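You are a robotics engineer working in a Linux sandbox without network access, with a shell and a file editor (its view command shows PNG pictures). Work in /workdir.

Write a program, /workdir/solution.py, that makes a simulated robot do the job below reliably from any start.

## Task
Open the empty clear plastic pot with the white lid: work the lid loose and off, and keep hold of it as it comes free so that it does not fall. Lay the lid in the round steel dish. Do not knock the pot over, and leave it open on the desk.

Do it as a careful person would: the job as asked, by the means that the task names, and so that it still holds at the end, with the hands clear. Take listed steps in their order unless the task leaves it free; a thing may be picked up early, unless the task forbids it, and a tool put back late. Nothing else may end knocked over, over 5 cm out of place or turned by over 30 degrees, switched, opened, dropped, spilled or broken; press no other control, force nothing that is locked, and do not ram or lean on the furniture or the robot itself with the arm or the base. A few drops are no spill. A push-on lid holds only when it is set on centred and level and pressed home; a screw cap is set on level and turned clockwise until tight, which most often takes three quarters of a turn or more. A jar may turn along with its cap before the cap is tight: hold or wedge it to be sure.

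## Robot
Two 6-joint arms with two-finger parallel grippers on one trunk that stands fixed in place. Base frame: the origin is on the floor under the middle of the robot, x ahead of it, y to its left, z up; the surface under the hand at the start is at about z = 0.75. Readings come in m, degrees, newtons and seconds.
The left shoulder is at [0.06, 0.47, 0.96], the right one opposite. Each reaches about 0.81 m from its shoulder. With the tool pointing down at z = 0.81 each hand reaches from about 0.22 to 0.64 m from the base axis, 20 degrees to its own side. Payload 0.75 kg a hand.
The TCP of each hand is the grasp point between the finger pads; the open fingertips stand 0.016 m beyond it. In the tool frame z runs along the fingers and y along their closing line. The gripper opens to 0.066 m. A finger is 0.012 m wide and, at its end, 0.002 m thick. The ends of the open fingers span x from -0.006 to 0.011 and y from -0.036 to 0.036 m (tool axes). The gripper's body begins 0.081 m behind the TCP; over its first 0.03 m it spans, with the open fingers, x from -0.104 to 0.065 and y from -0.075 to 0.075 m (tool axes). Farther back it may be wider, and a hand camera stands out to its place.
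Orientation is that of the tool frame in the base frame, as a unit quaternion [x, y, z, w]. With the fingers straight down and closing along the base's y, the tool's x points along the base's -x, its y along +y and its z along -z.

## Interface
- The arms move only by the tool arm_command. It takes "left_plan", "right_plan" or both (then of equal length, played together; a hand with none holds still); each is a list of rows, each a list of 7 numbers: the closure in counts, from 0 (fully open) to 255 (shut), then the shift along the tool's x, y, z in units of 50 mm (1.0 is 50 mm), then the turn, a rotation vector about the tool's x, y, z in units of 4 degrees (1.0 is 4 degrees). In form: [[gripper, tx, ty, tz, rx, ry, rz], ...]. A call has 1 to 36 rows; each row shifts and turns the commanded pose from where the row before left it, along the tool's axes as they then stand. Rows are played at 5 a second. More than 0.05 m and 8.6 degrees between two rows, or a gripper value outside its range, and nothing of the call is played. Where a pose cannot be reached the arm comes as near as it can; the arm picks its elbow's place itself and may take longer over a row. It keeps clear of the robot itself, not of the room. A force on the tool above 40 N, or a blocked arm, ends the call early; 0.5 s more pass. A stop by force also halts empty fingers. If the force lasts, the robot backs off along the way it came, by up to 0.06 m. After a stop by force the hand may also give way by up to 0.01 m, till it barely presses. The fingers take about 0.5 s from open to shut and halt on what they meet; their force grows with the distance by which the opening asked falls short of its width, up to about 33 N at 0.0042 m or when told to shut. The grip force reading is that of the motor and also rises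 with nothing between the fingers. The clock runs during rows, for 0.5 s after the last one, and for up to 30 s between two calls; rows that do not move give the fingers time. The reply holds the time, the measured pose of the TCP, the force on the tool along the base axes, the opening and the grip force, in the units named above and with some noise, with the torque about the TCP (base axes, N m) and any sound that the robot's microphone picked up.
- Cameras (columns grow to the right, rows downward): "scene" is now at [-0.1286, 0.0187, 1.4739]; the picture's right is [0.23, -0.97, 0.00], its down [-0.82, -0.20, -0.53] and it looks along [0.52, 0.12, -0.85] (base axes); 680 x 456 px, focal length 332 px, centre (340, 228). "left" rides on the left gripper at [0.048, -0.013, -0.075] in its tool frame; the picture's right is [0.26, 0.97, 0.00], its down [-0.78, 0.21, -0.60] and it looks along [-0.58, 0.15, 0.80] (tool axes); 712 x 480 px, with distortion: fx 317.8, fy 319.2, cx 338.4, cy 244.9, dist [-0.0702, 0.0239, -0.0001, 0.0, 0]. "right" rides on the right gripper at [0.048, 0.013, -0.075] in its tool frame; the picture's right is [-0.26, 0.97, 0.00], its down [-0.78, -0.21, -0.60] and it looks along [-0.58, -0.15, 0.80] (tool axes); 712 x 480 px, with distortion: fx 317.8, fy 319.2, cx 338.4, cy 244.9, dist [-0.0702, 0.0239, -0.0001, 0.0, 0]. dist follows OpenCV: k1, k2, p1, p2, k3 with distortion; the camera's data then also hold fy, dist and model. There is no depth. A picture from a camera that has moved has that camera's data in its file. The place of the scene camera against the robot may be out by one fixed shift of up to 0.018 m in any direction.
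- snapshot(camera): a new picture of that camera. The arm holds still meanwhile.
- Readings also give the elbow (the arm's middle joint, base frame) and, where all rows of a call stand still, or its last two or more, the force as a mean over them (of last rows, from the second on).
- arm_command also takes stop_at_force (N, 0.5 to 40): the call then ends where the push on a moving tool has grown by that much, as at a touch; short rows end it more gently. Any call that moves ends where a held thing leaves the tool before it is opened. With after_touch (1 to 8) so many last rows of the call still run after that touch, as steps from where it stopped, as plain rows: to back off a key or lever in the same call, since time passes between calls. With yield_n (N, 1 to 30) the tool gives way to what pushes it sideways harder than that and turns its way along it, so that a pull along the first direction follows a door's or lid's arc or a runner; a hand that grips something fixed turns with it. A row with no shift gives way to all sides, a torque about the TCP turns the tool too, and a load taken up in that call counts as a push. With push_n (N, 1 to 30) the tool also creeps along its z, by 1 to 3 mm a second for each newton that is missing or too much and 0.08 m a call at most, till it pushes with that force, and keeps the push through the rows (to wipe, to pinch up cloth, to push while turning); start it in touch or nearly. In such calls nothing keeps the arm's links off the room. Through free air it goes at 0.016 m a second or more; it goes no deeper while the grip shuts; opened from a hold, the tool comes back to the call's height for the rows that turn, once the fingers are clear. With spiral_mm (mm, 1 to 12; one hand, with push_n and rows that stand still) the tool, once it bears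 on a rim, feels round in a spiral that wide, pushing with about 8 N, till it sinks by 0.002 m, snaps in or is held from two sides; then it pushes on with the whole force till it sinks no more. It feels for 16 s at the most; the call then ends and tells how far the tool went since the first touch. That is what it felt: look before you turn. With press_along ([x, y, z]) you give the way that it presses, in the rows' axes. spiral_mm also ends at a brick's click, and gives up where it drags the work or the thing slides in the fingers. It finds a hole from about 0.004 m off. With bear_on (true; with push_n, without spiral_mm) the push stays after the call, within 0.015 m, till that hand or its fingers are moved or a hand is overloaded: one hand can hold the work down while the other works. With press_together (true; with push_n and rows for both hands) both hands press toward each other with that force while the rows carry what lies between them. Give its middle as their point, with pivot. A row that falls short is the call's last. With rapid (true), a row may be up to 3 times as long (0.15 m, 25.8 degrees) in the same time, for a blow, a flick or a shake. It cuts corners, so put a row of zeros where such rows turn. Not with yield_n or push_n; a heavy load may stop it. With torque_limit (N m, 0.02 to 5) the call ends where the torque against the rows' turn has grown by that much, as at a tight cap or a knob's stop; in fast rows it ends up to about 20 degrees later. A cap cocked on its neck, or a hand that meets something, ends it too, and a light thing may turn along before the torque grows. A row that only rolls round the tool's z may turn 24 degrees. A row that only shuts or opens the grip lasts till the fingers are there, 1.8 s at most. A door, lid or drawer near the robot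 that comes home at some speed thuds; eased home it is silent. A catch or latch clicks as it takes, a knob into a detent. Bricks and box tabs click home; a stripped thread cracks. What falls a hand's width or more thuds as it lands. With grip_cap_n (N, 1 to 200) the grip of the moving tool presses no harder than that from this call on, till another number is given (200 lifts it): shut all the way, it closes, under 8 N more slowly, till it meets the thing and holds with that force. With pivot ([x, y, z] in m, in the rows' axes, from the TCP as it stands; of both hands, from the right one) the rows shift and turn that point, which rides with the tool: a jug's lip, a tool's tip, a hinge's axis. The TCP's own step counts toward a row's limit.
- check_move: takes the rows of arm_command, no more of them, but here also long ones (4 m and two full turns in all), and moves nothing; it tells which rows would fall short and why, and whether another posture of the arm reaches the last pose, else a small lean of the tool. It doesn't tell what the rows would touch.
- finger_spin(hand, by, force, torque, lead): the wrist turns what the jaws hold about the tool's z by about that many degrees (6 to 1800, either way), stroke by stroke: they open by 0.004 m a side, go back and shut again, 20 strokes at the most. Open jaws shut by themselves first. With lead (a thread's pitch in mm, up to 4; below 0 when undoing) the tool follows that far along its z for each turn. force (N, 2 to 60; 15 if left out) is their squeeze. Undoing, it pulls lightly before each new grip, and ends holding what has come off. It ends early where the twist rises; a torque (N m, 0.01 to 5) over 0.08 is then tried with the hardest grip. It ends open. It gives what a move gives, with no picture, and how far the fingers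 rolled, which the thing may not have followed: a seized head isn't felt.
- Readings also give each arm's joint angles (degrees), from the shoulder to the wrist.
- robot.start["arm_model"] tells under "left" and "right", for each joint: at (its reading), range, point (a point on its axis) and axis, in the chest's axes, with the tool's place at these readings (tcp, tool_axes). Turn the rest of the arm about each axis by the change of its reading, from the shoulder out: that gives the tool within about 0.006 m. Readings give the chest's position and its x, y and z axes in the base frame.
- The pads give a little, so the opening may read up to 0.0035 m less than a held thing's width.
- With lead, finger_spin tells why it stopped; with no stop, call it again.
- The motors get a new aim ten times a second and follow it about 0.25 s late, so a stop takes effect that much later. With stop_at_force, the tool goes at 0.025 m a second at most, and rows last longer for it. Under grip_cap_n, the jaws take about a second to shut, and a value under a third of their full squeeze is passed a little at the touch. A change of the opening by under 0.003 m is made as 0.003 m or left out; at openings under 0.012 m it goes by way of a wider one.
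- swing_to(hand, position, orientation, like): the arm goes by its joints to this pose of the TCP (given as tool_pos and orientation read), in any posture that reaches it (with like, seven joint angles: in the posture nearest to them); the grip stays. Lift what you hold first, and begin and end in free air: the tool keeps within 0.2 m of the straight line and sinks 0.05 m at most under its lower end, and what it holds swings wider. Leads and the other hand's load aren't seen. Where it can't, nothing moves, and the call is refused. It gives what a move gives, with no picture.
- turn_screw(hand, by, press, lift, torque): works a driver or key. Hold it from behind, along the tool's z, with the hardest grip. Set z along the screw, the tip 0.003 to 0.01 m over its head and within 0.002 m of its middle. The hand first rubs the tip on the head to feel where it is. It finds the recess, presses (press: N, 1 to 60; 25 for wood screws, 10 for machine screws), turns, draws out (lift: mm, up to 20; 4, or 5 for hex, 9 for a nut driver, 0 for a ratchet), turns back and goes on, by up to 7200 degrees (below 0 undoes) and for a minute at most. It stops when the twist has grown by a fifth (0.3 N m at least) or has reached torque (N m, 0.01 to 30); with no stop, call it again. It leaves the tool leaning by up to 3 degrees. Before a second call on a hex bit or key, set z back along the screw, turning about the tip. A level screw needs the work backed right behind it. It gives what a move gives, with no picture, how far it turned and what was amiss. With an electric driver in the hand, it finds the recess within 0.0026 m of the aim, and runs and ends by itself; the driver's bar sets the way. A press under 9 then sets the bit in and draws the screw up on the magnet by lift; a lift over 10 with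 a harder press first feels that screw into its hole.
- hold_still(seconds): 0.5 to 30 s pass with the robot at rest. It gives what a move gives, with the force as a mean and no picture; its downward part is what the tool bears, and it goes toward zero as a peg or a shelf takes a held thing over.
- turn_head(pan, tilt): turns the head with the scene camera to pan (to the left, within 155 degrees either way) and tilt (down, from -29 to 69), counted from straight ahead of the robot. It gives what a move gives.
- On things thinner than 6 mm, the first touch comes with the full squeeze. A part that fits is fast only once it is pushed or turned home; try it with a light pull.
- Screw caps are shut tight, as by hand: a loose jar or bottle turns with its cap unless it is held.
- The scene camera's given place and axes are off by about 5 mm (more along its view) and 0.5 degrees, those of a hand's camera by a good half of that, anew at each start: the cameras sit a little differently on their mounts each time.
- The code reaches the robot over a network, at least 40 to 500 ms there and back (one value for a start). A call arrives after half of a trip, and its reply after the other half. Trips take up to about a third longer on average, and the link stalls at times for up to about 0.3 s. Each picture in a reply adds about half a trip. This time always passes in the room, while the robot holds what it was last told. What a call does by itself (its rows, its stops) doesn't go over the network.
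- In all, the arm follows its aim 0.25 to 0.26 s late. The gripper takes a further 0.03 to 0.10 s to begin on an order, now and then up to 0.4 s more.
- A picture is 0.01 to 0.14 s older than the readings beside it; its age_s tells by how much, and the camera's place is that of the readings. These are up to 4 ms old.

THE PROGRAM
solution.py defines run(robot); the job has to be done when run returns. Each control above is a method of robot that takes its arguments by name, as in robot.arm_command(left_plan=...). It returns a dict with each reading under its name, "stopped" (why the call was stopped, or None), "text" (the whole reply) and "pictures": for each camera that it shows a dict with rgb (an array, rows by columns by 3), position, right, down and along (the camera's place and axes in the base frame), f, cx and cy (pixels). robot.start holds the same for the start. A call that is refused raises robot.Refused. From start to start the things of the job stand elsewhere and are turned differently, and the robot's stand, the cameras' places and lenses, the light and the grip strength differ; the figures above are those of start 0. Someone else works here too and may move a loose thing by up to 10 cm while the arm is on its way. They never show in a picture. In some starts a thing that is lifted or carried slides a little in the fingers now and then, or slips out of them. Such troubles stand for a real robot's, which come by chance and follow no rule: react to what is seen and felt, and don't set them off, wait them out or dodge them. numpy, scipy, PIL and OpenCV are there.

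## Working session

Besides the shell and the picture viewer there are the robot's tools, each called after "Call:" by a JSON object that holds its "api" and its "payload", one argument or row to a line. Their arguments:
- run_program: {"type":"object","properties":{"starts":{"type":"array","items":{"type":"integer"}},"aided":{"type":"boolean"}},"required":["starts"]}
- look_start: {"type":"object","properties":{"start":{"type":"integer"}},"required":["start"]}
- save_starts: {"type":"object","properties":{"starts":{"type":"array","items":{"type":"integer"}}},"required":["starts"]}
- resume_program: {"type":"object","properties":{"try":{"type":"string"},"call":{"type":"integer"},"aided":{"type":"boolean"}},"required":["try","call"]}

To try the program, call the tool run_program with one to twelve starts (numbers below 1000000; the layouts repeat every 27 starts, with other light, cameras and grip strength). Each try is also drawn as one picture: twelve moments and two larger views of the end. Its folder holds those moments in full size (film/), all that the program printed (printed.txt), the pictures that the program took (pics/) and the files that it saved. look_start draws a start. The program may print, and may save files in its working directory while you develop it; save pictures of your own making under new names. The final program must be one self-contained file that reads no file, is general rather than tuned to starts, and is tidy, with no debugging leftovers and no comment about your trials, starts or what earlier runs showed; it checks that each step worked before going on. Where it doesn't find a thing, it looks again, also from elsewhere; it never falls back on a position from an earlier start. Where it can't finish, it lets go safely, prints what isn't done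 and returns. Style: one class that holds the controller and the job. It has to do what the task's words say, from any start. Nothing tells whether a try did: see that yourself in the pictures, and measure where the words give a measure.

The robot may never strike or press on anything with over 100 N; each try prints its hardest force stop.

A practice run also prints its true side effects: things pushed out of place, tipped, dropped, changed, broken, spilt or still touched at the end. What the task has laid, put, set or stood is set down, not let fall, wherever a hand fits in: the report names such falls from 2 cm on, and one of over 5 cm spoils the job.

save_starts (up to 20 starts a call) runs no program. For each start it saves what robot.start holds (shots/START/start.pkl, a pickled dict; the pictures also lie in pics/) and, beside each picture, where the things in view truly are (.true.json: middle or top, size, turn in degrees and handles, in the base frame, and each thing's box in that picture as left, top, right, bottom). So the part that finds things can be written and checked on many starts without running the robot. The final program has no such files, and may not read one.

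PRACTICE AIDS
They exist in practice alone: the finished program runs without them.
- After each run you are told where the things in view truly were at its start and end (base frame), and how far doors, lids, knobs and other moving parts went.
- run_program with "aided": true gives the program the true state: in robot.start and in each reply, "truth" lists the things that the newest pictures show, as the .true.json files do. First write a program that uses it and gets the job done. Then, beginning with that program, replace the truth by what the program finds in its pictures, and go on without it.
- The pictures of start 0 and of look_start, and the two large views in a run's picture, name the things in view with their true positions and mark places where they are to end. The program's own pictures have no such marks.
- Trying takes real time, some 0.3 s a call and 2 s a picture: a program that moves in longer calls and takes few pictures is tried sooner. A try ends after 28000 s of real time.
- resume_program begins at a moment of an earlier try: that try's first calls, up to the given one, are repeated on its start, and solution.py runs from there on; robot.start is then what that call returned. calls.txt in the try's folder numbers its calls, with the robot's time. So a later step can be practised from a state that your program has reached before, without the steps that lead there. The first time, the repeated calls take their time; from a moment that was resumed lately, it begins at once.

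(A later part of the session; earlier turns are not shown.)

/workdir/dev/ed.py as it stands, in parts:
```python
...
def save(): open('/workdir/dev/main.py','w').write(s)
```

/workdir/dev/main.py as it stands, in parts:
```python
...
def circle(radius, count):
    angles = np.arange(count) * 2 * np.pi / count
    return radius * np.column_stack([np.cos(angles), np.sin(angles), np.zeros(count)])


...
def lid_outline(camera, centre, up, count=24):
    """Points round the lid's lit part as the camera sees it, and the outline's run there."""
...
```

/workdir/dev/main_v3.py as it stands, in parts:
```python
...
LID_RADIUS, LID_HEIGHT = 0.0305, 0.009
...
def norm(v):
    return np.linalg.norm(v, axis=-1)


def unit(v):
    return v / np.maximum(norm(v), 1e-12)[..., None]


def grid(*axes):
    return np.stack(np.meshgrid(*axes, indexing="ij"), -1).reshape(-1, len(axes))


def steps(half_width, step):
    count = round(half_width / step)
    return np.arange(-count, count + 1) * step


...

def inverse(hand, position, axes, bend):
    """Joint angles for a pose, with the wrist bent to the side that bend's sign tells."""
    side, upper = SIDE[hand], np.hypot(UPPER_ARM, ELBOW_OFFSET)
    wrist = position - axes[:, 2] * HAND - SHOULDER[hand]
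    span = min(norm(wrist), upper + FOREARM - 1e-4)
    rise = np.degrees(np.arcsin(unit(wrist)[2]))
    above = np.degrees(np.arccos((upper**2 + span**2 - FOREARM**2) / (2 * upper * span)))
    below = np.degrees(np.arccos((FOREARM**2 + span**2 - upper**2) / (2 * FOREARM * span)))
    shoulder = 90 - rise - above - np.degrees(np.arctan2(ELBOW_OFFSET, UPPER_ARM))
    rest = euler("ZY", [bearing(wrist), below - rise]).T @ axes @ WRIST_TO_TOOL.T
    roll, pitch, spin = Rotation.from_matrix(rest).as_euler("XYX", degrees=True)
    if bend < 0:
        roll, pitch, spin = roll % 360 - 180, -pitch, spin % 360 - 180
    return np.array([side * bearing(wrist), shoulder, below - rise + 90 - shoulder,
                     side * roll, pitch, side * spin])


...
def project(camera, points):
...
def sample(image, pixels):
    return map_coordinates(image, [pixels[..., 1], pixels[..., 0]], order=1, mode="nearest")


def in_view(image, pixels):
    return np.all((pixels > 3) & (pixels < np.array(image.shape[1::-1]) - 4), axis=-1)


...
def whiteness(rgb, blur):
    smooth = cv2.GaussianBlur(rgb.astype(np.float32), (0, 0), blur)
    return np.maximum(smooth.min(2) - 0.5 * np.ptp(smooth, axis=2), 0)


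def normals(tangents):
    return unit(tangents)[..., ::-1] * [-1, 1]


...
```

View /workdir/runs/015_start267853/film.png

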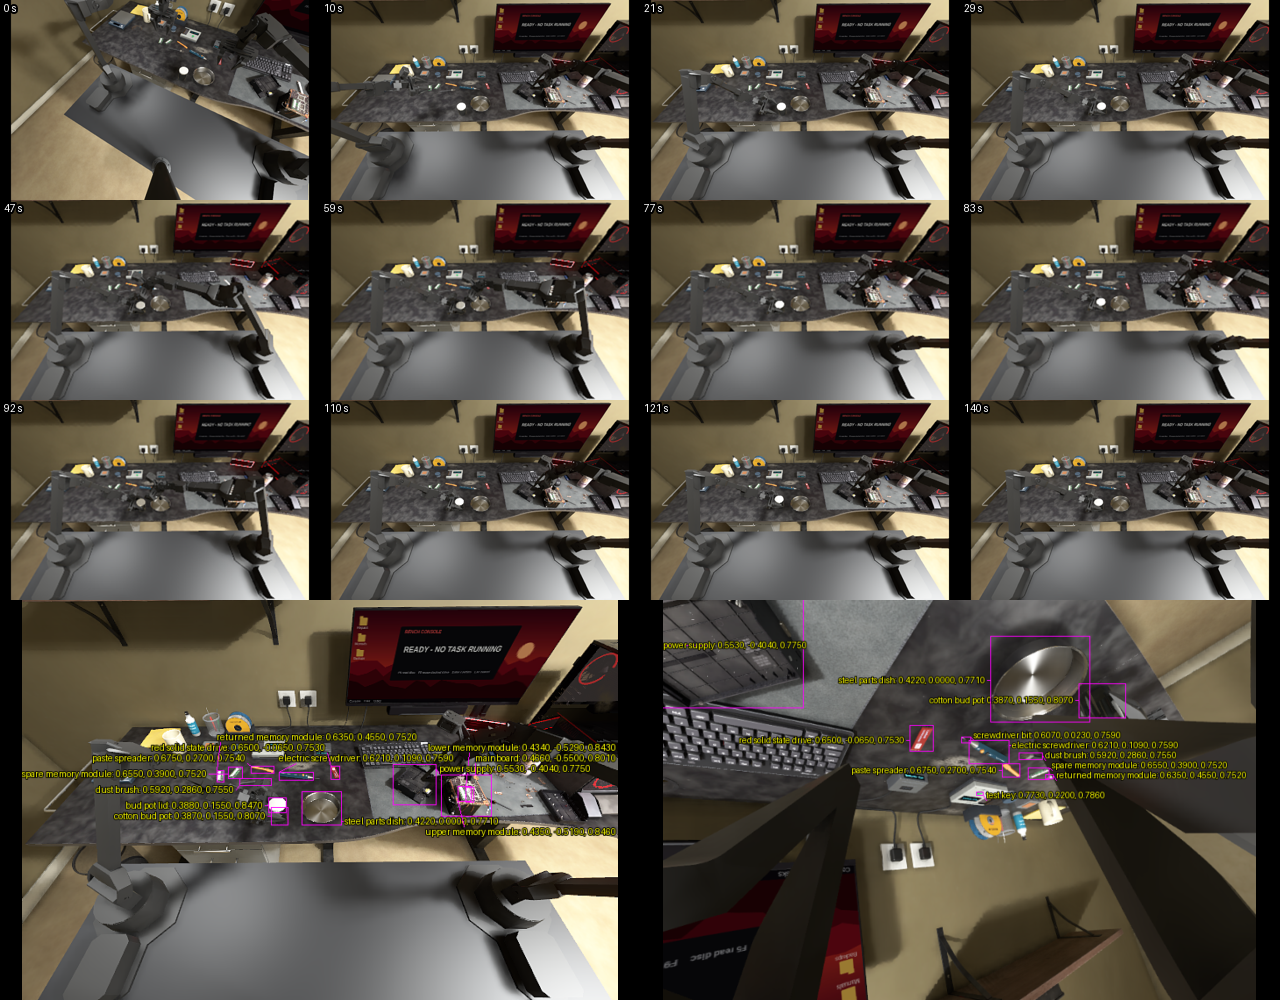

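```bash
cd /workdir; ls runs/015_start267853/film; sed -n 75,130p runs/015_start267853/log.txt | cut -c1-170 | grep -v look; python3 -c "
from PIL import Image
d='runs/015_start267853/pics/'
c=Image.new('RGB',(712*2,960))
for i,f in enumerate(['026_right','028_right','016_left','022_right']):
    c.paste(Image.open(d+f+'.png').point(lambda v:int(255*(v/255)**0.6)),(712*(i%2),480*(i//2)))
c.save('/tmp/a.png')"
```

```text
00_0s.png
01_10s.png
02_21s.png
03_29s.png
04_47s.png
05_59s.png
06_77s.png
07_83s.png
08_92s.png
09_110s.png
10_121s.png
11_140s.png
#48 81.3 move left [0.3891 0.1231 0.8047] miss [12.1  9.7  4.4] lag [-2.52 -0.43  0.67] b-52 F [-10.   6.   6.] op 0.0505 0.0661 
#49 82.8 move left [0.3883 0.1233 0.8005] miss [11.3  9.9  0.2] lag [-2.63 -0.38  0.71] b-53 F [-8.  3.  5.] op 0.0505 0.0661 
#50 84.3 move left [0.388  0.1224 0.8007] miss [11.   9.   0.4] lag [-2.51 -0.31  0.66] b-53 F [-0.  1.  5.] op 0.0505 0.0661 
#51 85.8 move left [0.3873 0.1235 0.7995] miss [10.3 10.1 -0.8] lag [-2.57 -0.2   0.66] b-53 F [2. 0. 3.] op 0.0505 0.0661 
TROUBLE the left hand does not get to its place
    spot_lid [0.4161 0.1418 0.8305] 0.67
    spot_dish [ 0.435 -0.002  0.792] 0.63
    plan -105.0 [0.4161 0.1418 0.8305] -105.0 65.0 42.0
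#54 92.3 move right [0.3892 0.0849 0.9251] miss [0.1 1.1 2. ] lag [-0.23 -1.11  0.64] b20 F [-10. -17.  -0.] op 0.0505 0.0661 
    fit [0.3859 0.1431 0.8413] up [-1.2  0.8] share 0.63 in tool [27.9 28.4 94. ]
#56 94.9 move right [0.3676 0.1083 0.883 ] miss [-1.  -0.1 -1. ] lag [-0.14 -1.05  0.54] b16 F [ -8. -15.   3.] op 0.0505 0.0661 
    fit [0.3844 0.1447 0.8428] up [-0.9  0.7] share 0.90 in tool [ 2.5  1.1 56.7]
#58 97.5 move right [0.3724 0.119  0.8509] miss [0.4 0.5 0.3] lag [-0.07 -0.91 -0.02] b15 F [ -8. -15.   4.] op 0.0505 0.0661 
    fit [0.3836 0.1457 0.8426] up [-0.9  0.2] share 0.80 in tool [-13.6   1.4  26.9]
#60 100.4 move right [0.3826 0.1407 0.8503] miss [ 0.8 -1.5  0.1] lag [-0.23 -1.23  0.82] b17 F [-15. -30.   5.] op 0.0505 0.0658 
    fit [0.389  0.1529 0.8412] up [-1.6 -0.1] share 0.79 in tool [-2.2 -0.5 16.3]
#62 STOPPED stopped in row 5 (right hand): the force on the tool passed its limit at 40 N (the readings are from after the stop) (hand on the other arm); the commanded po
TROUBLE the right arm was stopped (stopped in row 5 (right hand): the force on the tool passed its limit at 40 N (the readings are from after the stop) (hand on the other
#63 104.9 move right [0.3885 0.1472 0.9422] miss [0.1 0.  2.2] lag [0.05 1.12 1.53] b30 F [ 1.  1. -8.] op 0.0505 0.0661 
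#64 109.8 move right [ 0.3548 -0.3033  1.0298] miss [-5.2 -3.3 -0.2] lag [-1.22  0.04  0.83] b51 F [12.  6.  1.] op 0.0505 0.0661 
    spot_lid [0.4206 0.154  0.8305] 0.68
    spot_dish [ 0.436 -0.002  0.792] 0.61
    plan -71.22513652513615 [0.4106 0.134  0.8305] -95.0 75.0 42.0
#67 112.9 move left [0.3949 0.1376 0.8099] miss [-1.4  0.6  1.6] lag [-4.41  1.36  0.55] b-52 F [ 11.  -6. -11.] op 0.0505 0.0661 
#68 114.7 move left [0.4068 0.1385 0.8096] miss [20.5 21.5  1.3] lag [-4.46  1.16  0.92] b-49 F [ 12.  -5. -11.] op 0.0505 0.0661 
#69 116.5 move left [0.4072 0.1381 0.8095] miss [20.9 21.1  1.2] lag [-4.4  -0.56  1.19] b-49 F [-6.  4.  4.] op 0.0505 0.0661 
#70 118.2 move left [0.4075 0.139  0.8085] miss [21.2 22.   0.2] lag [-4.42 -0.75  1.29] b-49 F [-7.  4.  5.] op 0.0505 0.0661 
#71 120.1 move left [0.4085 0.1376 0.8095] miss [22.2 20.6  1.2] lag [-4.33 -0.92  1.32] b-49 F [-4.  4.  6.] op 0.0505 0.0661 
TROUBLE the left hand does not get to its place
    spot_lid [0.4454 0.1582 0.8305] 0.63
    spot_dish [ 0.436 -0.002  0.792] 0.62
    plan -68.97480258094913 [0.4154 0.1382 0.8305] -100.0 70.0 42.0
#74 123.1 move left [0.4061 0.1382 0.8215] miss [-2.4  0.6 -2. ] lag [-4.32  1.32  1.04] b-49 F [  4.  -4. -11.] op 0.0505 0.0661 
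#75 125.0 move left [0.4005 0.1379 0.8228] miss [22.  20.3 -0.7] lag [-4.29 -0.9   1.32] b-52 F [-10.   6.   5.] op 0.0505 0.0661 
#76 126.7 move left [0.4006 0.1384 0.8235] miss [22.1 20.8 -0. ] lag [-4.48 -0.78  1.09] b-53 F [-5.  3.  5.] op 0.0505 0.0661 
#77 128.7 move left [0.4005 0.1373 0.8252] miss [22.  19.7  1.7] lag [-4.36  1.22  1.06] b-53 F [ 13.  -5. -10.] op 0.0505 0.0661 
#78 130.3 move left [0.3987 0.139  0.8225] miss [20.2 21.4 -1. ] lag [-4.41 -0.87  1.13] b-52 F [-7.  5.  6.] op 0.0505 0.0661 
TROUBLE the left hand does not get to its place
#79 132.1 move left [0.3992 0.1375 0.8375] miss [ 0.5 -1.5  1. ] lag [-4.22  1.09  1.22] b-52 F [ 10.  -5. -10.] op 0.0505 0.0661 
#80 134.6 move left [0.3853 0.1383 0.8015] miss [23.5 19.5  0.2] lag [-4.63 -0.57  0.3 ] b-51 F [3. 0. 5.] op 0.0505 0.0661 
#81 136.5 move left [0.3824 0.1388 0.7991] miss [20.6 20.  -2.2] lag [-4.39  1.38  0.66] b-51 F [ 10.  -4. -10.] op 0.0505 0.0661 
#82 138.2 move left [0.3839 0.1389 0.8011] miss [22.1 20.1 -0.2] lag [-4.54  1.5   1.26] b-51 F [-1.  1. -8.] op 0.0505 0.0661 
#83 139.9 move left [0.3842 0.1394 0.802 ] miss [22.4 20.6  0.7] lag [-4.57  1.38  0.59] b-50 F [  6.  -2. -10.] op 0.0505 0.0661 
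TROUBLE the left hand does not get to its placeTraceback (most recent call last):
  File "<string>", line 6, in <module>
    c.paste(Image.open(d+f+'.png').point(lambda v:int(255*(v/255)**0.6)),(712*(i%2),480*(i//2)))
            ~~~~~~~~~~^^^^^^^^^^^^
    fp = builtins.open(filename, "rb")
FileNotFoundError: [Errno 2] No such file or directory: 'runs/015_start267853/pics/016_left.png'
```

View /tmp/a.png

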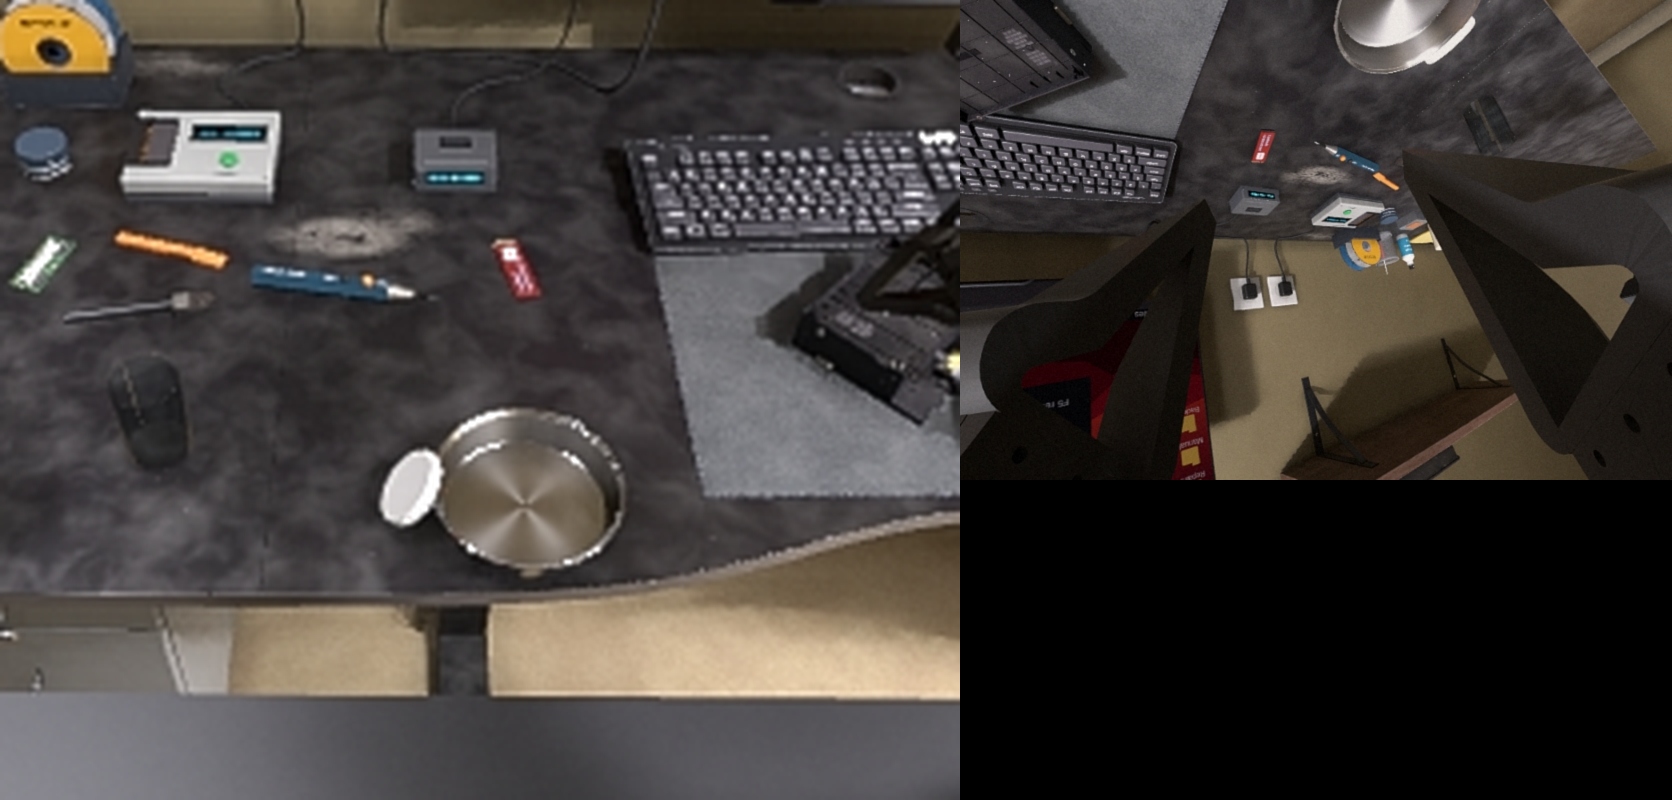

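```bash
cd /workdir; ls runs/015_start267853/pics/*.png | xargs -n1 basename | tr '\n' ' '; python3 -c "
from PIL import Image
import pickle
C=pickle.load(open('runs/015_start267853/cams.pkl','rb'))
c=Image.new('RGB',(712*2,960))
for i,f in enumerate([26,28,16,22]):
    c.paste(Image.fromarray(C[f]['rgb']).point(lambda v:int(255*(v/255)**0.6)),(712*(i%2),480*(i//2)))
c.save('/tmp/a.png')"; sed -n 27,34p runs/015_start267853/calls.txt | cut -c1-300
```

```text
000_left.png 000_right.png 000_scene.png 005_scene.png 006_scene.png 008_scene.png 009_left.png 011_left.png 014_scene.png 015_left.png 017_scene.png 018_left.png 022_scene.png 023_scene.png 026_right.png 028_right.png 031_right.png 033_right.png 038_scene.png 039_scene.png 042_right.png 044_right.png 047_right.png 049_right.png 055_scene.png 056_scene.png 063_scene.png 064_scene.png 067_right.png 069_right.png 072_right.png 074_right.png 079_scene.png 080_scene.png 087_scene.png 088_scene.png 27 43.1 s arm_command
28 43.3 s snapshot
29 45.0 s arm_command
30 47.5 s arm_command
31 52.2 s arm_command
32 52.4 s snapshot
33 52.7 s snapshot
34 58.8 s arm_command
```

View /tmp/a.png

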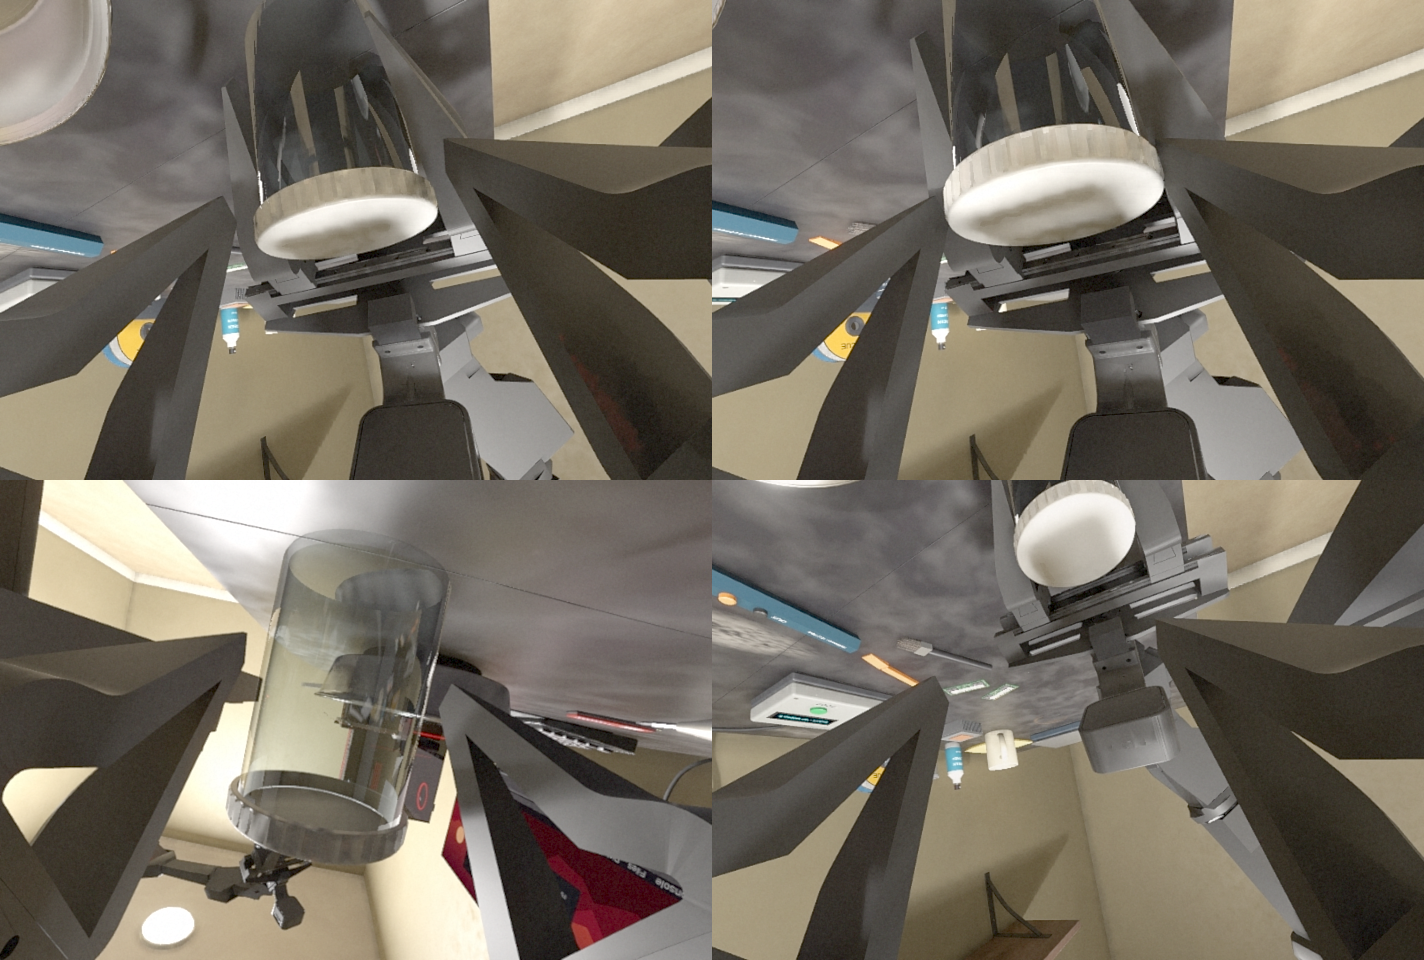

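```bash
cd /workdir; cat > dev/ov.py <<'E'
# ov.py run n n n : overlay fits
import sys,pickle,numpy as np,cv2
sys.path.insert(0,'/workdir/dev'); import main as M
from PIL import Image
C=pickle.load(open(f'/workdir/runs/{sys.argv[1]}/cams.pkl','rb')); T=[]
for n in map(int,sys.argv[2:]):
    c=C[n]; r=c['fit'][-1][2]; px,_=M.lid_outline(c,r[0],r[1],48)
    m=px.mean(0); w=np.ptp(px,axis=0).max()*0.7; k=700/(2*w)
    A=np.array([[k,0,350-k*m[0]],[0,k,250-k*m[1]]])
    im=cv2.warpAffine(c['rgb'],A,(700,500),flags=cv2.INTER_CUBIC)
    for p in px@A[:,:2].T+A[:,2]: cv2.circle(im,tuple(int(round(v)) for v in p),1,(255,0,0),-1)
    T.append(im)
if len(T)%2: T.append(T[0]*0)
Image.fromarray(np.vstack([np.hstack(T[i:i+2]) for i in range(0,len(T),2)])).save('/tmp/a.png')
E
python3 dev/ov.py 015_start267853 8 10 13 16; for r in runs/01[35]_*; do echo $r $(grep -A1 "look left" $r/log.txt | grep fit | head -4 | sed 's/ *fit//; s/in tool.*//; s/share//; s/0\./\./g; s/  */ /g'); done
```

```text
runs/013_start1020 [.3957 .1802 .8217] up [-1.3 -2.9] 1.00 [.3957 .1751 .8262] up [-1.7 -2.4] .92 [.3921 .1735 .8279] up [-1.3 -2.9] .93 [.3941 .1747 .8265] up [-.1 -4.6] .90
runs/013_start1021 [.5085 .1442 .8306] up [ .3 -.7] .96 [.5095 .1428 .8309] up [ .3 -.1] .91 [.51 .143 .8316] up [ .7 -.3] .83 [.5087 .1459 .8278] up [ 2.7 -3.6] .80
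runs/013_start1022 [.505 .0303 .8201] up [ .1 -2.7] .97 [.5044 .023 .8251] up [-.1 -1.7] .96 [.5031 .0197 .8277] up [-.2 -.7] .90 [.5048 .0202 .8282] up [ .1 -1.4] .82
runs/013_start1023 [.3598 .2077 .8464] up [-2.3 2.1] .99 [.3646 .2147 .8406] up [-2.8 .9] .93 [.3623 .2161 .8364] up [-3.4 . ] .86 [.3599 .2192 .8327] up [-1.4 -3.5] .81
runs/013_start1024 [.4429 .0462 .8228] up [-4. .4] .81 [.4419 .0478 .8253] up [-5.1 -.2] .83 [.4352 .0535 .8235] up [-5.2 -.6] .77 [.4355 .0531 .8227] up [-6.2 -4.5] .82
runs/013_start1025 [.4802 .0864 .8138] up [-2.8 -4.4] .96 [.4777 .0764 .8203] up [-3. -3.4] .88 [.4716 .0723 .8231] up [-2.4 -3.4] .92 [.4735 .0748 .8213] up [-.8 -6.2] .90
runs/015_start267853 [.3598 .1117 .8228] up [ 1.9 -6.7] .92 [.3596 .1151 .8266] up [ 1.7 -7.5] .75 [.3643 .1266 .8318] up [3.3 .8] .76 [.358 .1242 .8304] up [-2.1 -6.9] .35
runs/015_start375951 [.4331 .102 .8342] up [1.7 .9] 1.00 [.4316 .1008 .8309] up [2.3 .2] .94 [.4333 .1032 .8285] up [2.1 .3] .83 [.4312 .1044 .8274] up [ 3.6 -1.8] .74
runs/015_start555787 [.3487 .2033 .833 ] up [1.5 .3] 1.00 [.3517 .2044 .8352] up [1.1 .7] .86 [.3559 .2056 .8379] up [1.2 .6] .84 [.354 .209 .8331] up [ 2.6 -3.2] .85
runs/015_start653159 [.4859 .1597 .8207] up [ .7 -2.7] .99 [.4858 .154 .8236] up [ .5 -2. ] .92 [.4852 .1511 .8257] up [ 1.2 -2.3] .82 [.4847 .1551 .8221] up [ 3.4 -6.1] .79
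runs/015_start683704 [.4503 .0314 .829 ] up [ . -.5] .88 [.4507 .0295 .8292] up [-.4 -.5] .92 [.4496 .0303 .8302] up [-.9 .1] .79 [.4494 .0325 .8271] up [ .1 -3.5] .74
runs/015_start723985 [.4064 .0617 .8391] up [-.4 2. ] .82 [.4127 .0579 .8423] up [-1.3 2.8] .82 [.4124 .0614 .8443] up [-1.8 5.1] .89 [.4146 .0629 .8402] up [-1.5 1.2] .88
runs/015_start775839 [.3961 .181 .822 ] up [-1.4 -2.6] 1.00 [.3958 .1751 .8263] up [-1.8 -1.8] .94 [.3924 .174 .8274] up [-1. -2.9] .93 [.3939 .1748 .8261] up [-.2 -4.4] .84
runs/015_start777820 [.4419 .1105 .8302] up [ .8 -.4] 1.00 [.4425 .1086 .833 ] up [.4 .2] .95 [.4444 .1074 .8356] up [.3 1.4] .83 [.443 .1107 .832 ] up [ 1.3 -1.6] .84
runs/015_start833820 [.5427 .1433 .829 ] up [-1.2 -1.9] .99 [.5435 .1416 .8303] up [-1.5 -1.7] .94 [.5433 .1371 .8328] up [-1.7 -.3] .82 [.5461 .1364 .8352] up [-.8 1.1] .73
runs/015_start882388 [.4515 .0248 .8405] up [-.3 1.5] .99 [.4521 .0254 .8362] up [-.2 1.1] .89 [.4499 .0252 .837 ] up [-2.1 2.9] .80 [.4487 .024 .8389] up [-2.3 3.4] .72
runs/015_start967127 [.4893 .1383 .8295] up [-.3 -.9] 1.00 [.4957 .1338 .8349] up [-1.3 . ] .96 [.4954 .1349 .8368] up [-1.5 .2] .84 [.4952 .1377 .8329] up [ .2 -2.5] .81
runs/015_start988230 [.4334 .1022 .8346] up [1.7 .4] .94 [.432 .1011 .8313] up [ 2. -.2] .91 [.4334 .1024 .8291] up [ 1.6 -.6] .87 [.4328 .0911 .8384] up [-2.3 3.9] .81
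```

View /tmp/a.png

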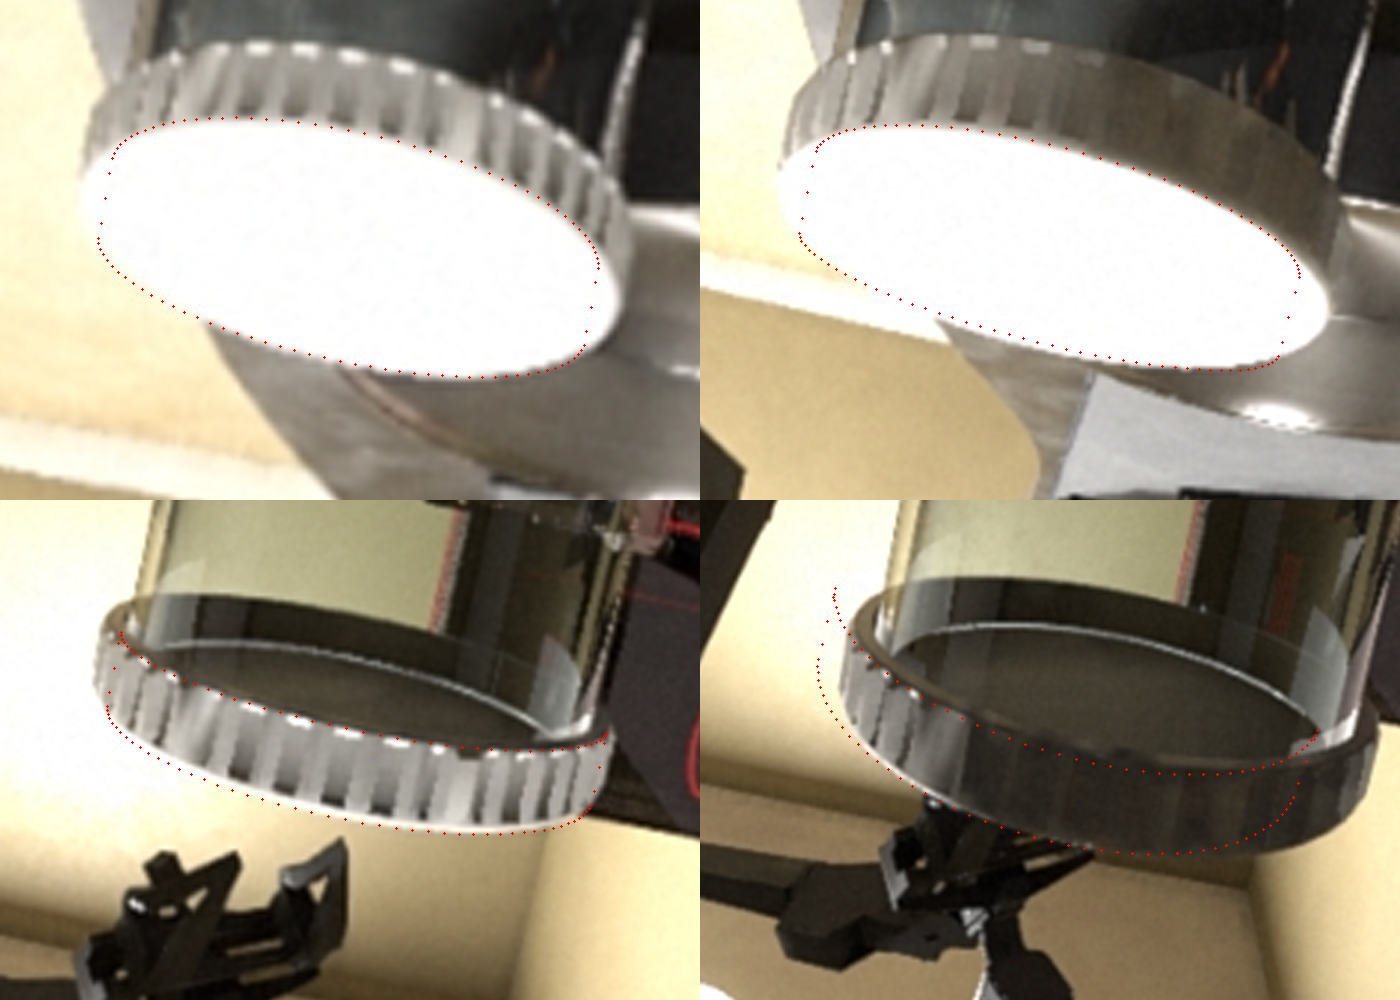

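```bash
cd /workdir; nproc; free -g | head -2; cat > dev/mkset.py <<'E'
import sys,pickle,glob,numpy as np
D=[]
for f in sorted(glob.glob('/workdir/runs/*/cams.pkl')):
    C=pickle.load(open(f,'rb'))
    if not isinstance(C,dict): continue
    for n,c in C.items():
        if isinstance(c,dict) and 'search' in c and 'fit' in c and len(c['search'][0])==3:
            cam={k:v for k,v in c.items() if k not in('search','fit','dish')}
            D.append(dict(run=f.split('/')[-2],n=n,cam=cam,args=c['search'][0],fit=c['fit'][-1][2]))
pickle.dump(D,open('/tmp/set.pkl','wb'))
import collections
print(len(D),collections.Counter(d['run'][:3] for d in D))
print([(d['run'],d['n'],round(d['fit'][2],2)) for d in D if d['fit'][2]<.72])
E
python3 dev/mkset.py; cat > dev/sheet.py <<'E'
import sys,pickle,numpy as np,cv2
sys.path.insert(0,'/workdir/dev'); import main as M
from PIL import Image
def tile(c,fits,txt,W=260,H=170,M=M):
    px=M.lid_outline(c,fits[0][0],fits[0][1],48)[0]
    m=px.mean(0); w=np.ptp(px,axis=0).max()*0.68; k=W/(2*w)
    A=np.array([[k,0,W/2-k*m[0]],[0,k,H/2-k*m[1]]])
    im=cv2.warpAffine(c['rgb'],A,(W,H),flags=cv2.INTER_CUBIC)
    for r,col in zip(fits[1:],[(255,0,0),(0,200,0)]):
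        for p in M.lid_outline(c,r[0],r[1],24)[0]@A[:,:2].T+A[:,2]: cv2.circle(im,tuple(int(round(v)) for v in p),1,col,-1)
    cv2.putText(im,txt,(2,12),0,.4,(0,255,255),1); return im
def sheet(T,cols):
    while len(T)%cols: T.append(T[0]*0)
    Image.fromarray(np.vstack([np.hstack(T[i:i+cols]) for i in range(0,len(T),cols)])).save('/tmp/a.png')
if __name__=='__main__':
    D=pickle.load(open('/tmp/set.pkl','rb')); T=[]; import itertools
    for run,g in itertools.groupby(D,key=lambda d:d['run']):
        g=list(g)
        if run[:3] in('013','015'):
            L=[d for d in g if d['cam']['name']=='left']; R=[d for d in g if d['cam']['name']=='right']
            for d in (L[1],L[3],R[3]): T.append(tile(d['cam'],[d['fit']],run[9:]+' %d'%d['n'],220,140))
    sheet(T,6)
E
python3 dev/sheet.py
```

```text
2
               total        used        free      shared  buff/cache   available
Mem:               3           0           3           0           0           3
390 Counter({'015': 107, '011': 65, '010': 58, '014': 55, '012': 48, '013': 48, '009': 9})
[('010_start2', 6, np.float64(0.58)), ('010_start2', 7, np.float64(0.58)), ('010_start4', 6, np.float64(0.69)), ('010_start5', 6, np.float64(0.57)), ('010_start5', 7, np.float64(0.58)), ('014_start14', 69, np.float64(0.71)), ('015_start267853', 16, np.float64(0.35)), ('015_start267853', 35, np.float64(0.69)), ('015_start267853', 55, np.float64(0.63)), ('015_start653159', 28, np.float64(0.69)), ('015_start882388', 16, np.float64(0.72))]
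```

View /tmp/a.png

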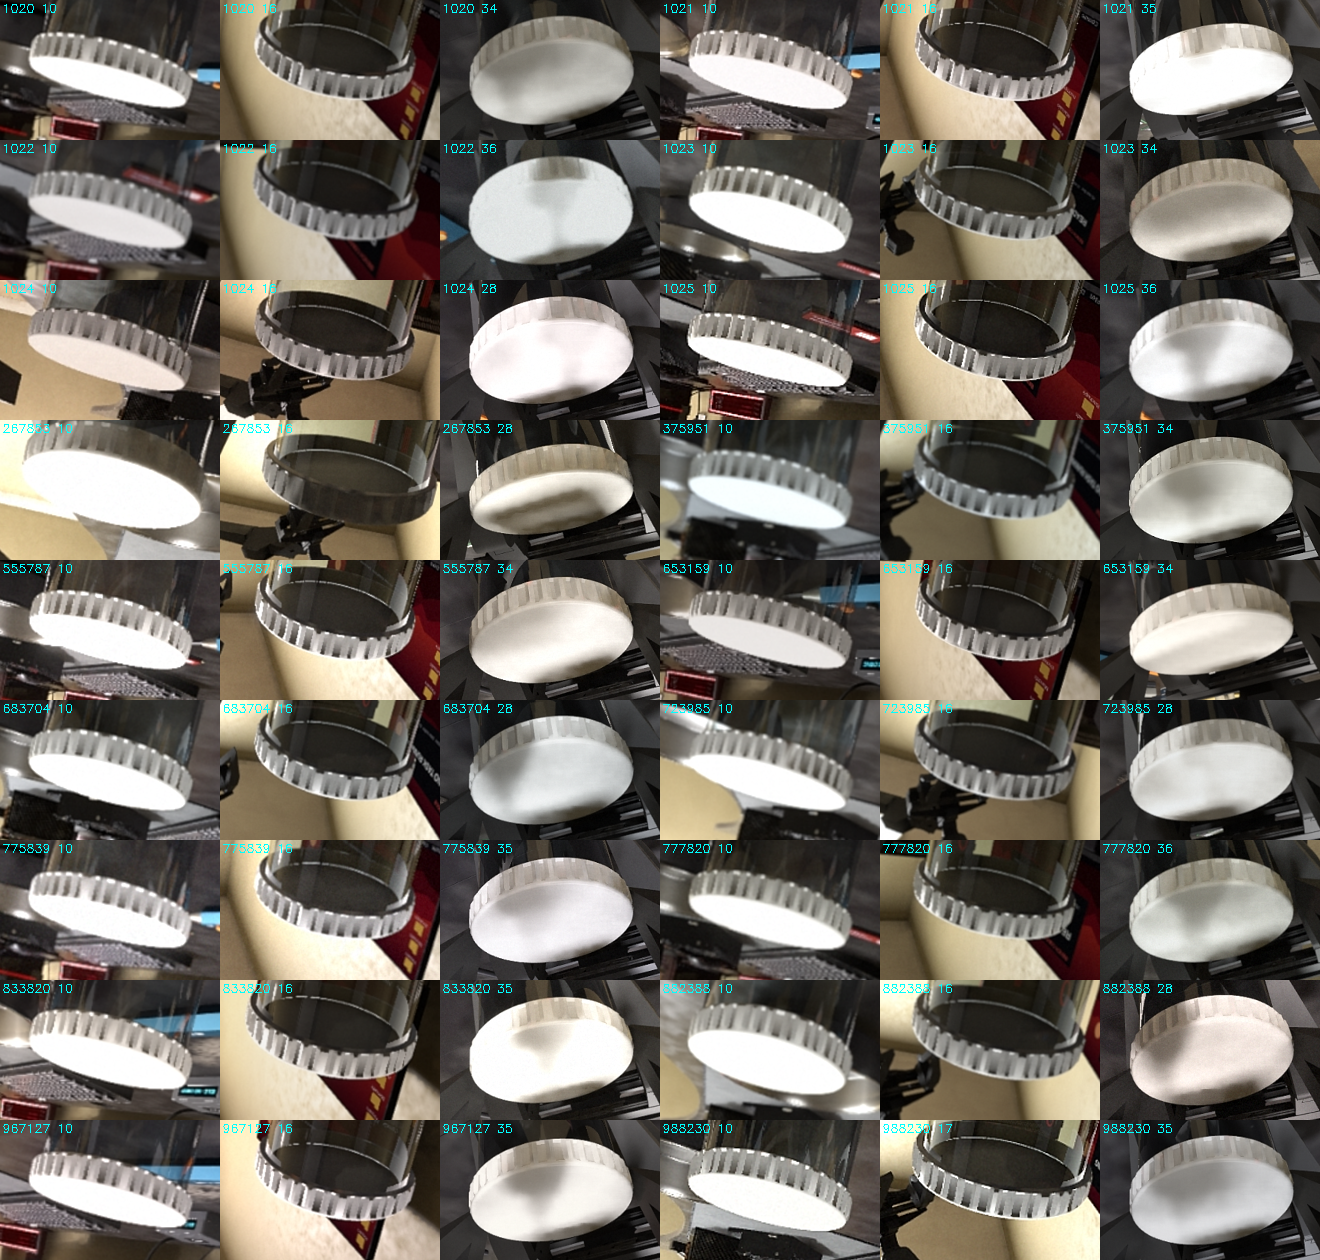

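```bash
cd /workdir; sed -i "s/and 'fit' in c and/and 'fit' in c and 'rgb' in c and 'name' in c and/" dev/mkset.py; python3 dev/mkset.py | head -1; OMP_NUM_THREADS=1 OPENBLAS_NUM_THREADS=1 python3 dev/tfit.py main_v3 2
```

```text
381 Counter({'015': 107, '011': 65, '010': 58, '014': 55, '012': 48, '013': 48})
['main_v3', '2'] 66s
Lfar  | n16 rej0 bad0 med0.0 max0.0 s0.82 | n16 rej0 bad16 med25.9 max30.6 s0.89 | n16 rej0 bad9 med20.6 max26.3 s0.75 | n16 rej0 bad0 med0.2 max0.7 s0.77 | n16 rej1 bad2 med0.8 max15.8 s0.44 
Lnear | n27 rej0 bad0 med0.0 max0.0 s0.83 | n27 rej8 bad16 med10.5 max24.6 s0.51 | n27 rej2 bad3 med1.6 max22.6 s0.59 | n27 rej1 bad0 med0.3 max1.4 s0.55 | n27 rej3 bad8 med1.6 max22.6 s0.55 
below | n38 rej0 bad0 med0.0 max0.0 s0.75 | n38 rej37 bad0 med2.4 max0.0 s0.22 | n38 rej31 bad1 med2.4 max4.7 s0.25 | n38 rej0 bad0 med0.0 max0.0 s0.75 | n38 rej15 bad1 med0.8 max3.5 s0.34 
Rfar  | n19 rej0 bad0 med0.0 max0.0 s0.84 | n19 rej0 bad18 med7.6 max9.0 s0.90 | n19 rej0 bad11 med6.1 max8.1 s0.82 | n19 rej0 bad0 med0.3 max0.5 s0.85 | n19 rej0 bad3 med1.2 max16.7 s0.67 
Rnear | n81 rej0 bad0 med0.0 max0.0 s0.79 | n81 rej5 bad15 med0.5 max9.9 s0.38 | n81 rej0 bad2 med0.3 max8.2 s0.63 | n81 rej1 bad0 med0.0 max0.2 s0.46 | n81 rej1 bad1 med0.3 max2.5 s0.59 
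[0.3598 0.1117 0.8228] [ 1.9 -6.7] 0.92 ; [0.3596 0.1151 0.8266] [ 1.7 -7.5] 0.75 ; [0.3643 0.1266 0.8318] [3.3 0.8] 0.76 ; [0.358  0.1242 0.8304] [-2.1 -6.9] 0.35 ; [0.4328 0.0911 0.8384] [-2.3  3.9] 0.81
```

```bash
cd /workdir; cat > dev/e1.py <<'E'
from main_v3 import *
import main_v3
ALPHA=0.5; SIG=1.0; WK=8; LEAST_SHARE=.4; REL=0; BW=1.0; FS=4; AF=0.5
def lid_edges(camera, centre, up, count=24):
    eye = camera["position"] - centre
    near = eye - (eye @ up) * up
    limit = np.arccos(min(LID_RADIUS / max(norm(near), 1e-6), 0.99))
    near = unit(near)
    aside = np.cross(up, near)
    arc, side = (2 * np.arange(count) + 1) / count - 1, np.array([-1 / 3, 0, 1 / 3])
    from_above = eye @ up > LID_HEIGHT / 2
    edges = [(limit * arc, -0.5, 1, 0, 0), (limit, side, 0, 1, 0), (-limit, side, 0, -1, 0)]
    if from_above:
        edges += [(limit * arc, 0.5, 1, 0, 1), (np.pi + (np.pi - limit) * arc, 0.5, 1, 0, 2)]
    else:
        edges += [(limit * arc, 0.5, -1, 0, 0)]
    angle, level, onward, upward, kind = np.hstack([np.broadcast_arrays(*e) for e in edges])[..., None]
    rim = LID_RADIUS * (np.cos(angle) * near + np.sin(angle) * aside)
    run = onward * (np.cos(angle) * aside - np.sin(angle) * near) + upward * up
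    points = centre + rim + level * LID_HEIGHT * up
    pixels = project(camera, points)
    return pixels, normals(project(camera, points + 1e-4 * run) - pixels), kind[:, 0]

def search_lid(camera, guess, up, doubt):
    image = np.log(whiteness(camera["rgb"], 1.5) + 25)
    sight = guess - camera["position"]
    plane = np.array([camera["right"], camera["down"]])
    shifts = grid(*[steps(min(doubt / norm(sight) * camera["f"], 120), 3.0)] * 2)
    centres = camera["position"] + np.outer(np.exp(steps(min(doubt / norm(sight), 0.3), 0.04)), sight)
    scores = []
    for centre in centres:
        pixels, outward, kind = lid_edges(camera, centre, up)
        pixels = pixels + shifts[:, None]
        contrast = sample(image, pixels - 4 * outward) - sample(image, pixels + 4 * outward)
        contrast = np.clip(contrast, -0.5, 0.7) * in_view(image, pixels)
        scores.append([contrast @ (kind != 1), np.where(kind == 0, ALPHA * np.abs(contrast), contrast).sum(1)])
    out = []
    for score in np.swapaxes(scores, 0, 1):
        i, j = np.unravel_index(score.argmax(), score.shape)
        centre = centres[i]
        aim = project(camera, centre) + shifts[j]
        size = (centre - camera["position"]) @ camera["along"] / camera["f"]
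        for _ in range(3):
            centre = centre + (aim - project(camera, centre)) @ plane * size
        out.append(centre)
    return out

def fit1(camera, centre, up):
    image = whiteness(camera["rgb"], 0.8)
    aside = unit(np.cross(up, camera["along"]))
    leans = np.array([aside, np.cross(up, aside)])
    def pose(x):
        return centre + x[:3] * 1e-3, unit(up + np.radians(x[3:]) @ leans)
    def misses(x):
        return ((lid_edges(camera, *pose(x), 48)[0] - edges) * outward).sum(1)
    x = np.zeros(5)
    for reach in (9, 6, 4, 3):
        pixels, outward, kind = lid_edges(camera, *pose(x), 48)
        offsets = steps(reach + 2, 0.25)
        profile = sample(image, pixels[:, None] + outward[:, None] * offsets[:, None])
        fall = -4 * gaussian_filter1d(profile, 3, order=1, axis=1)[:, 8:-8]
        fall = np.maximum(fall, -AF * fall * (kind == 0)[:, None])
        edges = pixels + outward * offsets[8 + fall.argmax(1)][:, None]
        weight = np.clip(fall.max(1) / (WK + REL * profile.mean(1)), 0, 1) * in_view(image, pixels)
        w = weight * np.where(kind == 1, BW, 1)
        x = least_squares(lambda x: np.append(w * misses(x), 0.2 * x[3:]), x,
                          loss="cauchy", f_scale=reach / FS, max_nfev=30).x
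    return (*pose(x), np.mean(weight * np.exp(-0.5 * (misses(x) / SIG) ** 2)))
def fit_lid(camera, centres, up):
    return max((fit1(camera, c, up) for c in centres), key=lambda r: r[2])
E
export OMP_NUM_THREADS=1 OPENBLAS_NUM_THREADS=1; python3 dev/tfit.py e1 2 2>&1 | tail -8
```

```text
['e1', '2'] 116s
Lfar  | n16 rej0 bad0 med0.6 max0.8 s0.69 | n16 rej0 bad0 med1.4 max2.1 s0.70 | n16 rej0 bad0 med0.4 max1.2 s0.74 | n16 rej0 bad0 med0.9 max2.9 s0.60 | n16 rej0 bad0 med0.8 max2.0 s0.61 
Lnear | n27 rej0 bad0 med0.7 max2.3 s0.63 | n27 rej0 bad0 med0.8 max1.4 s0.69 | n27 rej0 bad0 med0.4 max0.8 s0.68 | n27 rej0 bad0 med1.0 max2.1 s0.46 | n27 rej0 bad1 med1.1 max2.5 s0.47 
below | n38 rej0 bad0 med0.1 max1.9 s0.63 | n38 rej0 bad5 med0.3 max3.9 s0.40 | n38 rej0 bad4 med0.3 max4.3 s0.40 | n38 rej0 bad0 med0.1 max1.9 s0.63 | n38 rej0 bad3 med0.3 max5.1 s0.48 
Rfar  | n19 rej0 bad0 med0.4 max0.8 s0.68 | n19 rej0 bad0 med1.0 max1.3 s0.72 | n19 rej0 bad0 med0.4 max0.6 s0.74 | n19 rej0 bad0 med0.2 max3.1 s0.49 | n19 rej0 bad1 med1.0 max15.5 s0.47 
Rnear | n81 rej0 bad0 med0.2 max0.5 s0.61 | n81 rej0 bad0 med0.3 max2.5 s0.55 | n81 rej0 bad0 med0.1 max2.4 s0.49 | n81 rej0 bad0 med0.2 max0.6 s0.53 | n81 rej0 bad0 med0.4 max1.3 s0.54 
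[0.3614 0.1322 0.8275] [ 2.4 -0.2] 0.81 ; [0.36   0.1324 0.8291] [ 2.4 -0.9] 0.69 ; [0.3652 0.1242 0.8321] [3.3 0.1] 0.72 ; [0.3627 0.1326 0.8276] [ 4.6 -3.4] 0.52 ; [0.4331 0.0924 0.8375] [-1.3  3.6] 0.73
```

```bash
cd /workdir; cat > dev/worst.py <<'E'
import sys,pickle,numpy as np
sys.path.insert(0,'/workdir/dev'); import tfit,sheet,main_v3
R,B=pickle.load(open('/tmp/res.pkl','rb')); D=tfit.D
S=sorted([r for r in R if eval(sys.argv[1])],key=lambda r:-r[3])[:int(sys.argv[2])]+(B[2:] if len(sys.argv)>3 else [])
sheet.sheet([sheet.tile(tfit.shade(D[r[0]],r[1]),[D[r[0]]['fit'],D[r[0]]['fit'],r[5]],'%s %d v%d e%.1f s%.2f'%(D[r[0]]['run'],D[r[0]]['n'],r[1],r[3],r[4]),440,300,main_v3) for r in S],3)
E
python3 dev/worst.py "r[1]==0" 6 1
```

```text
(no output)
```

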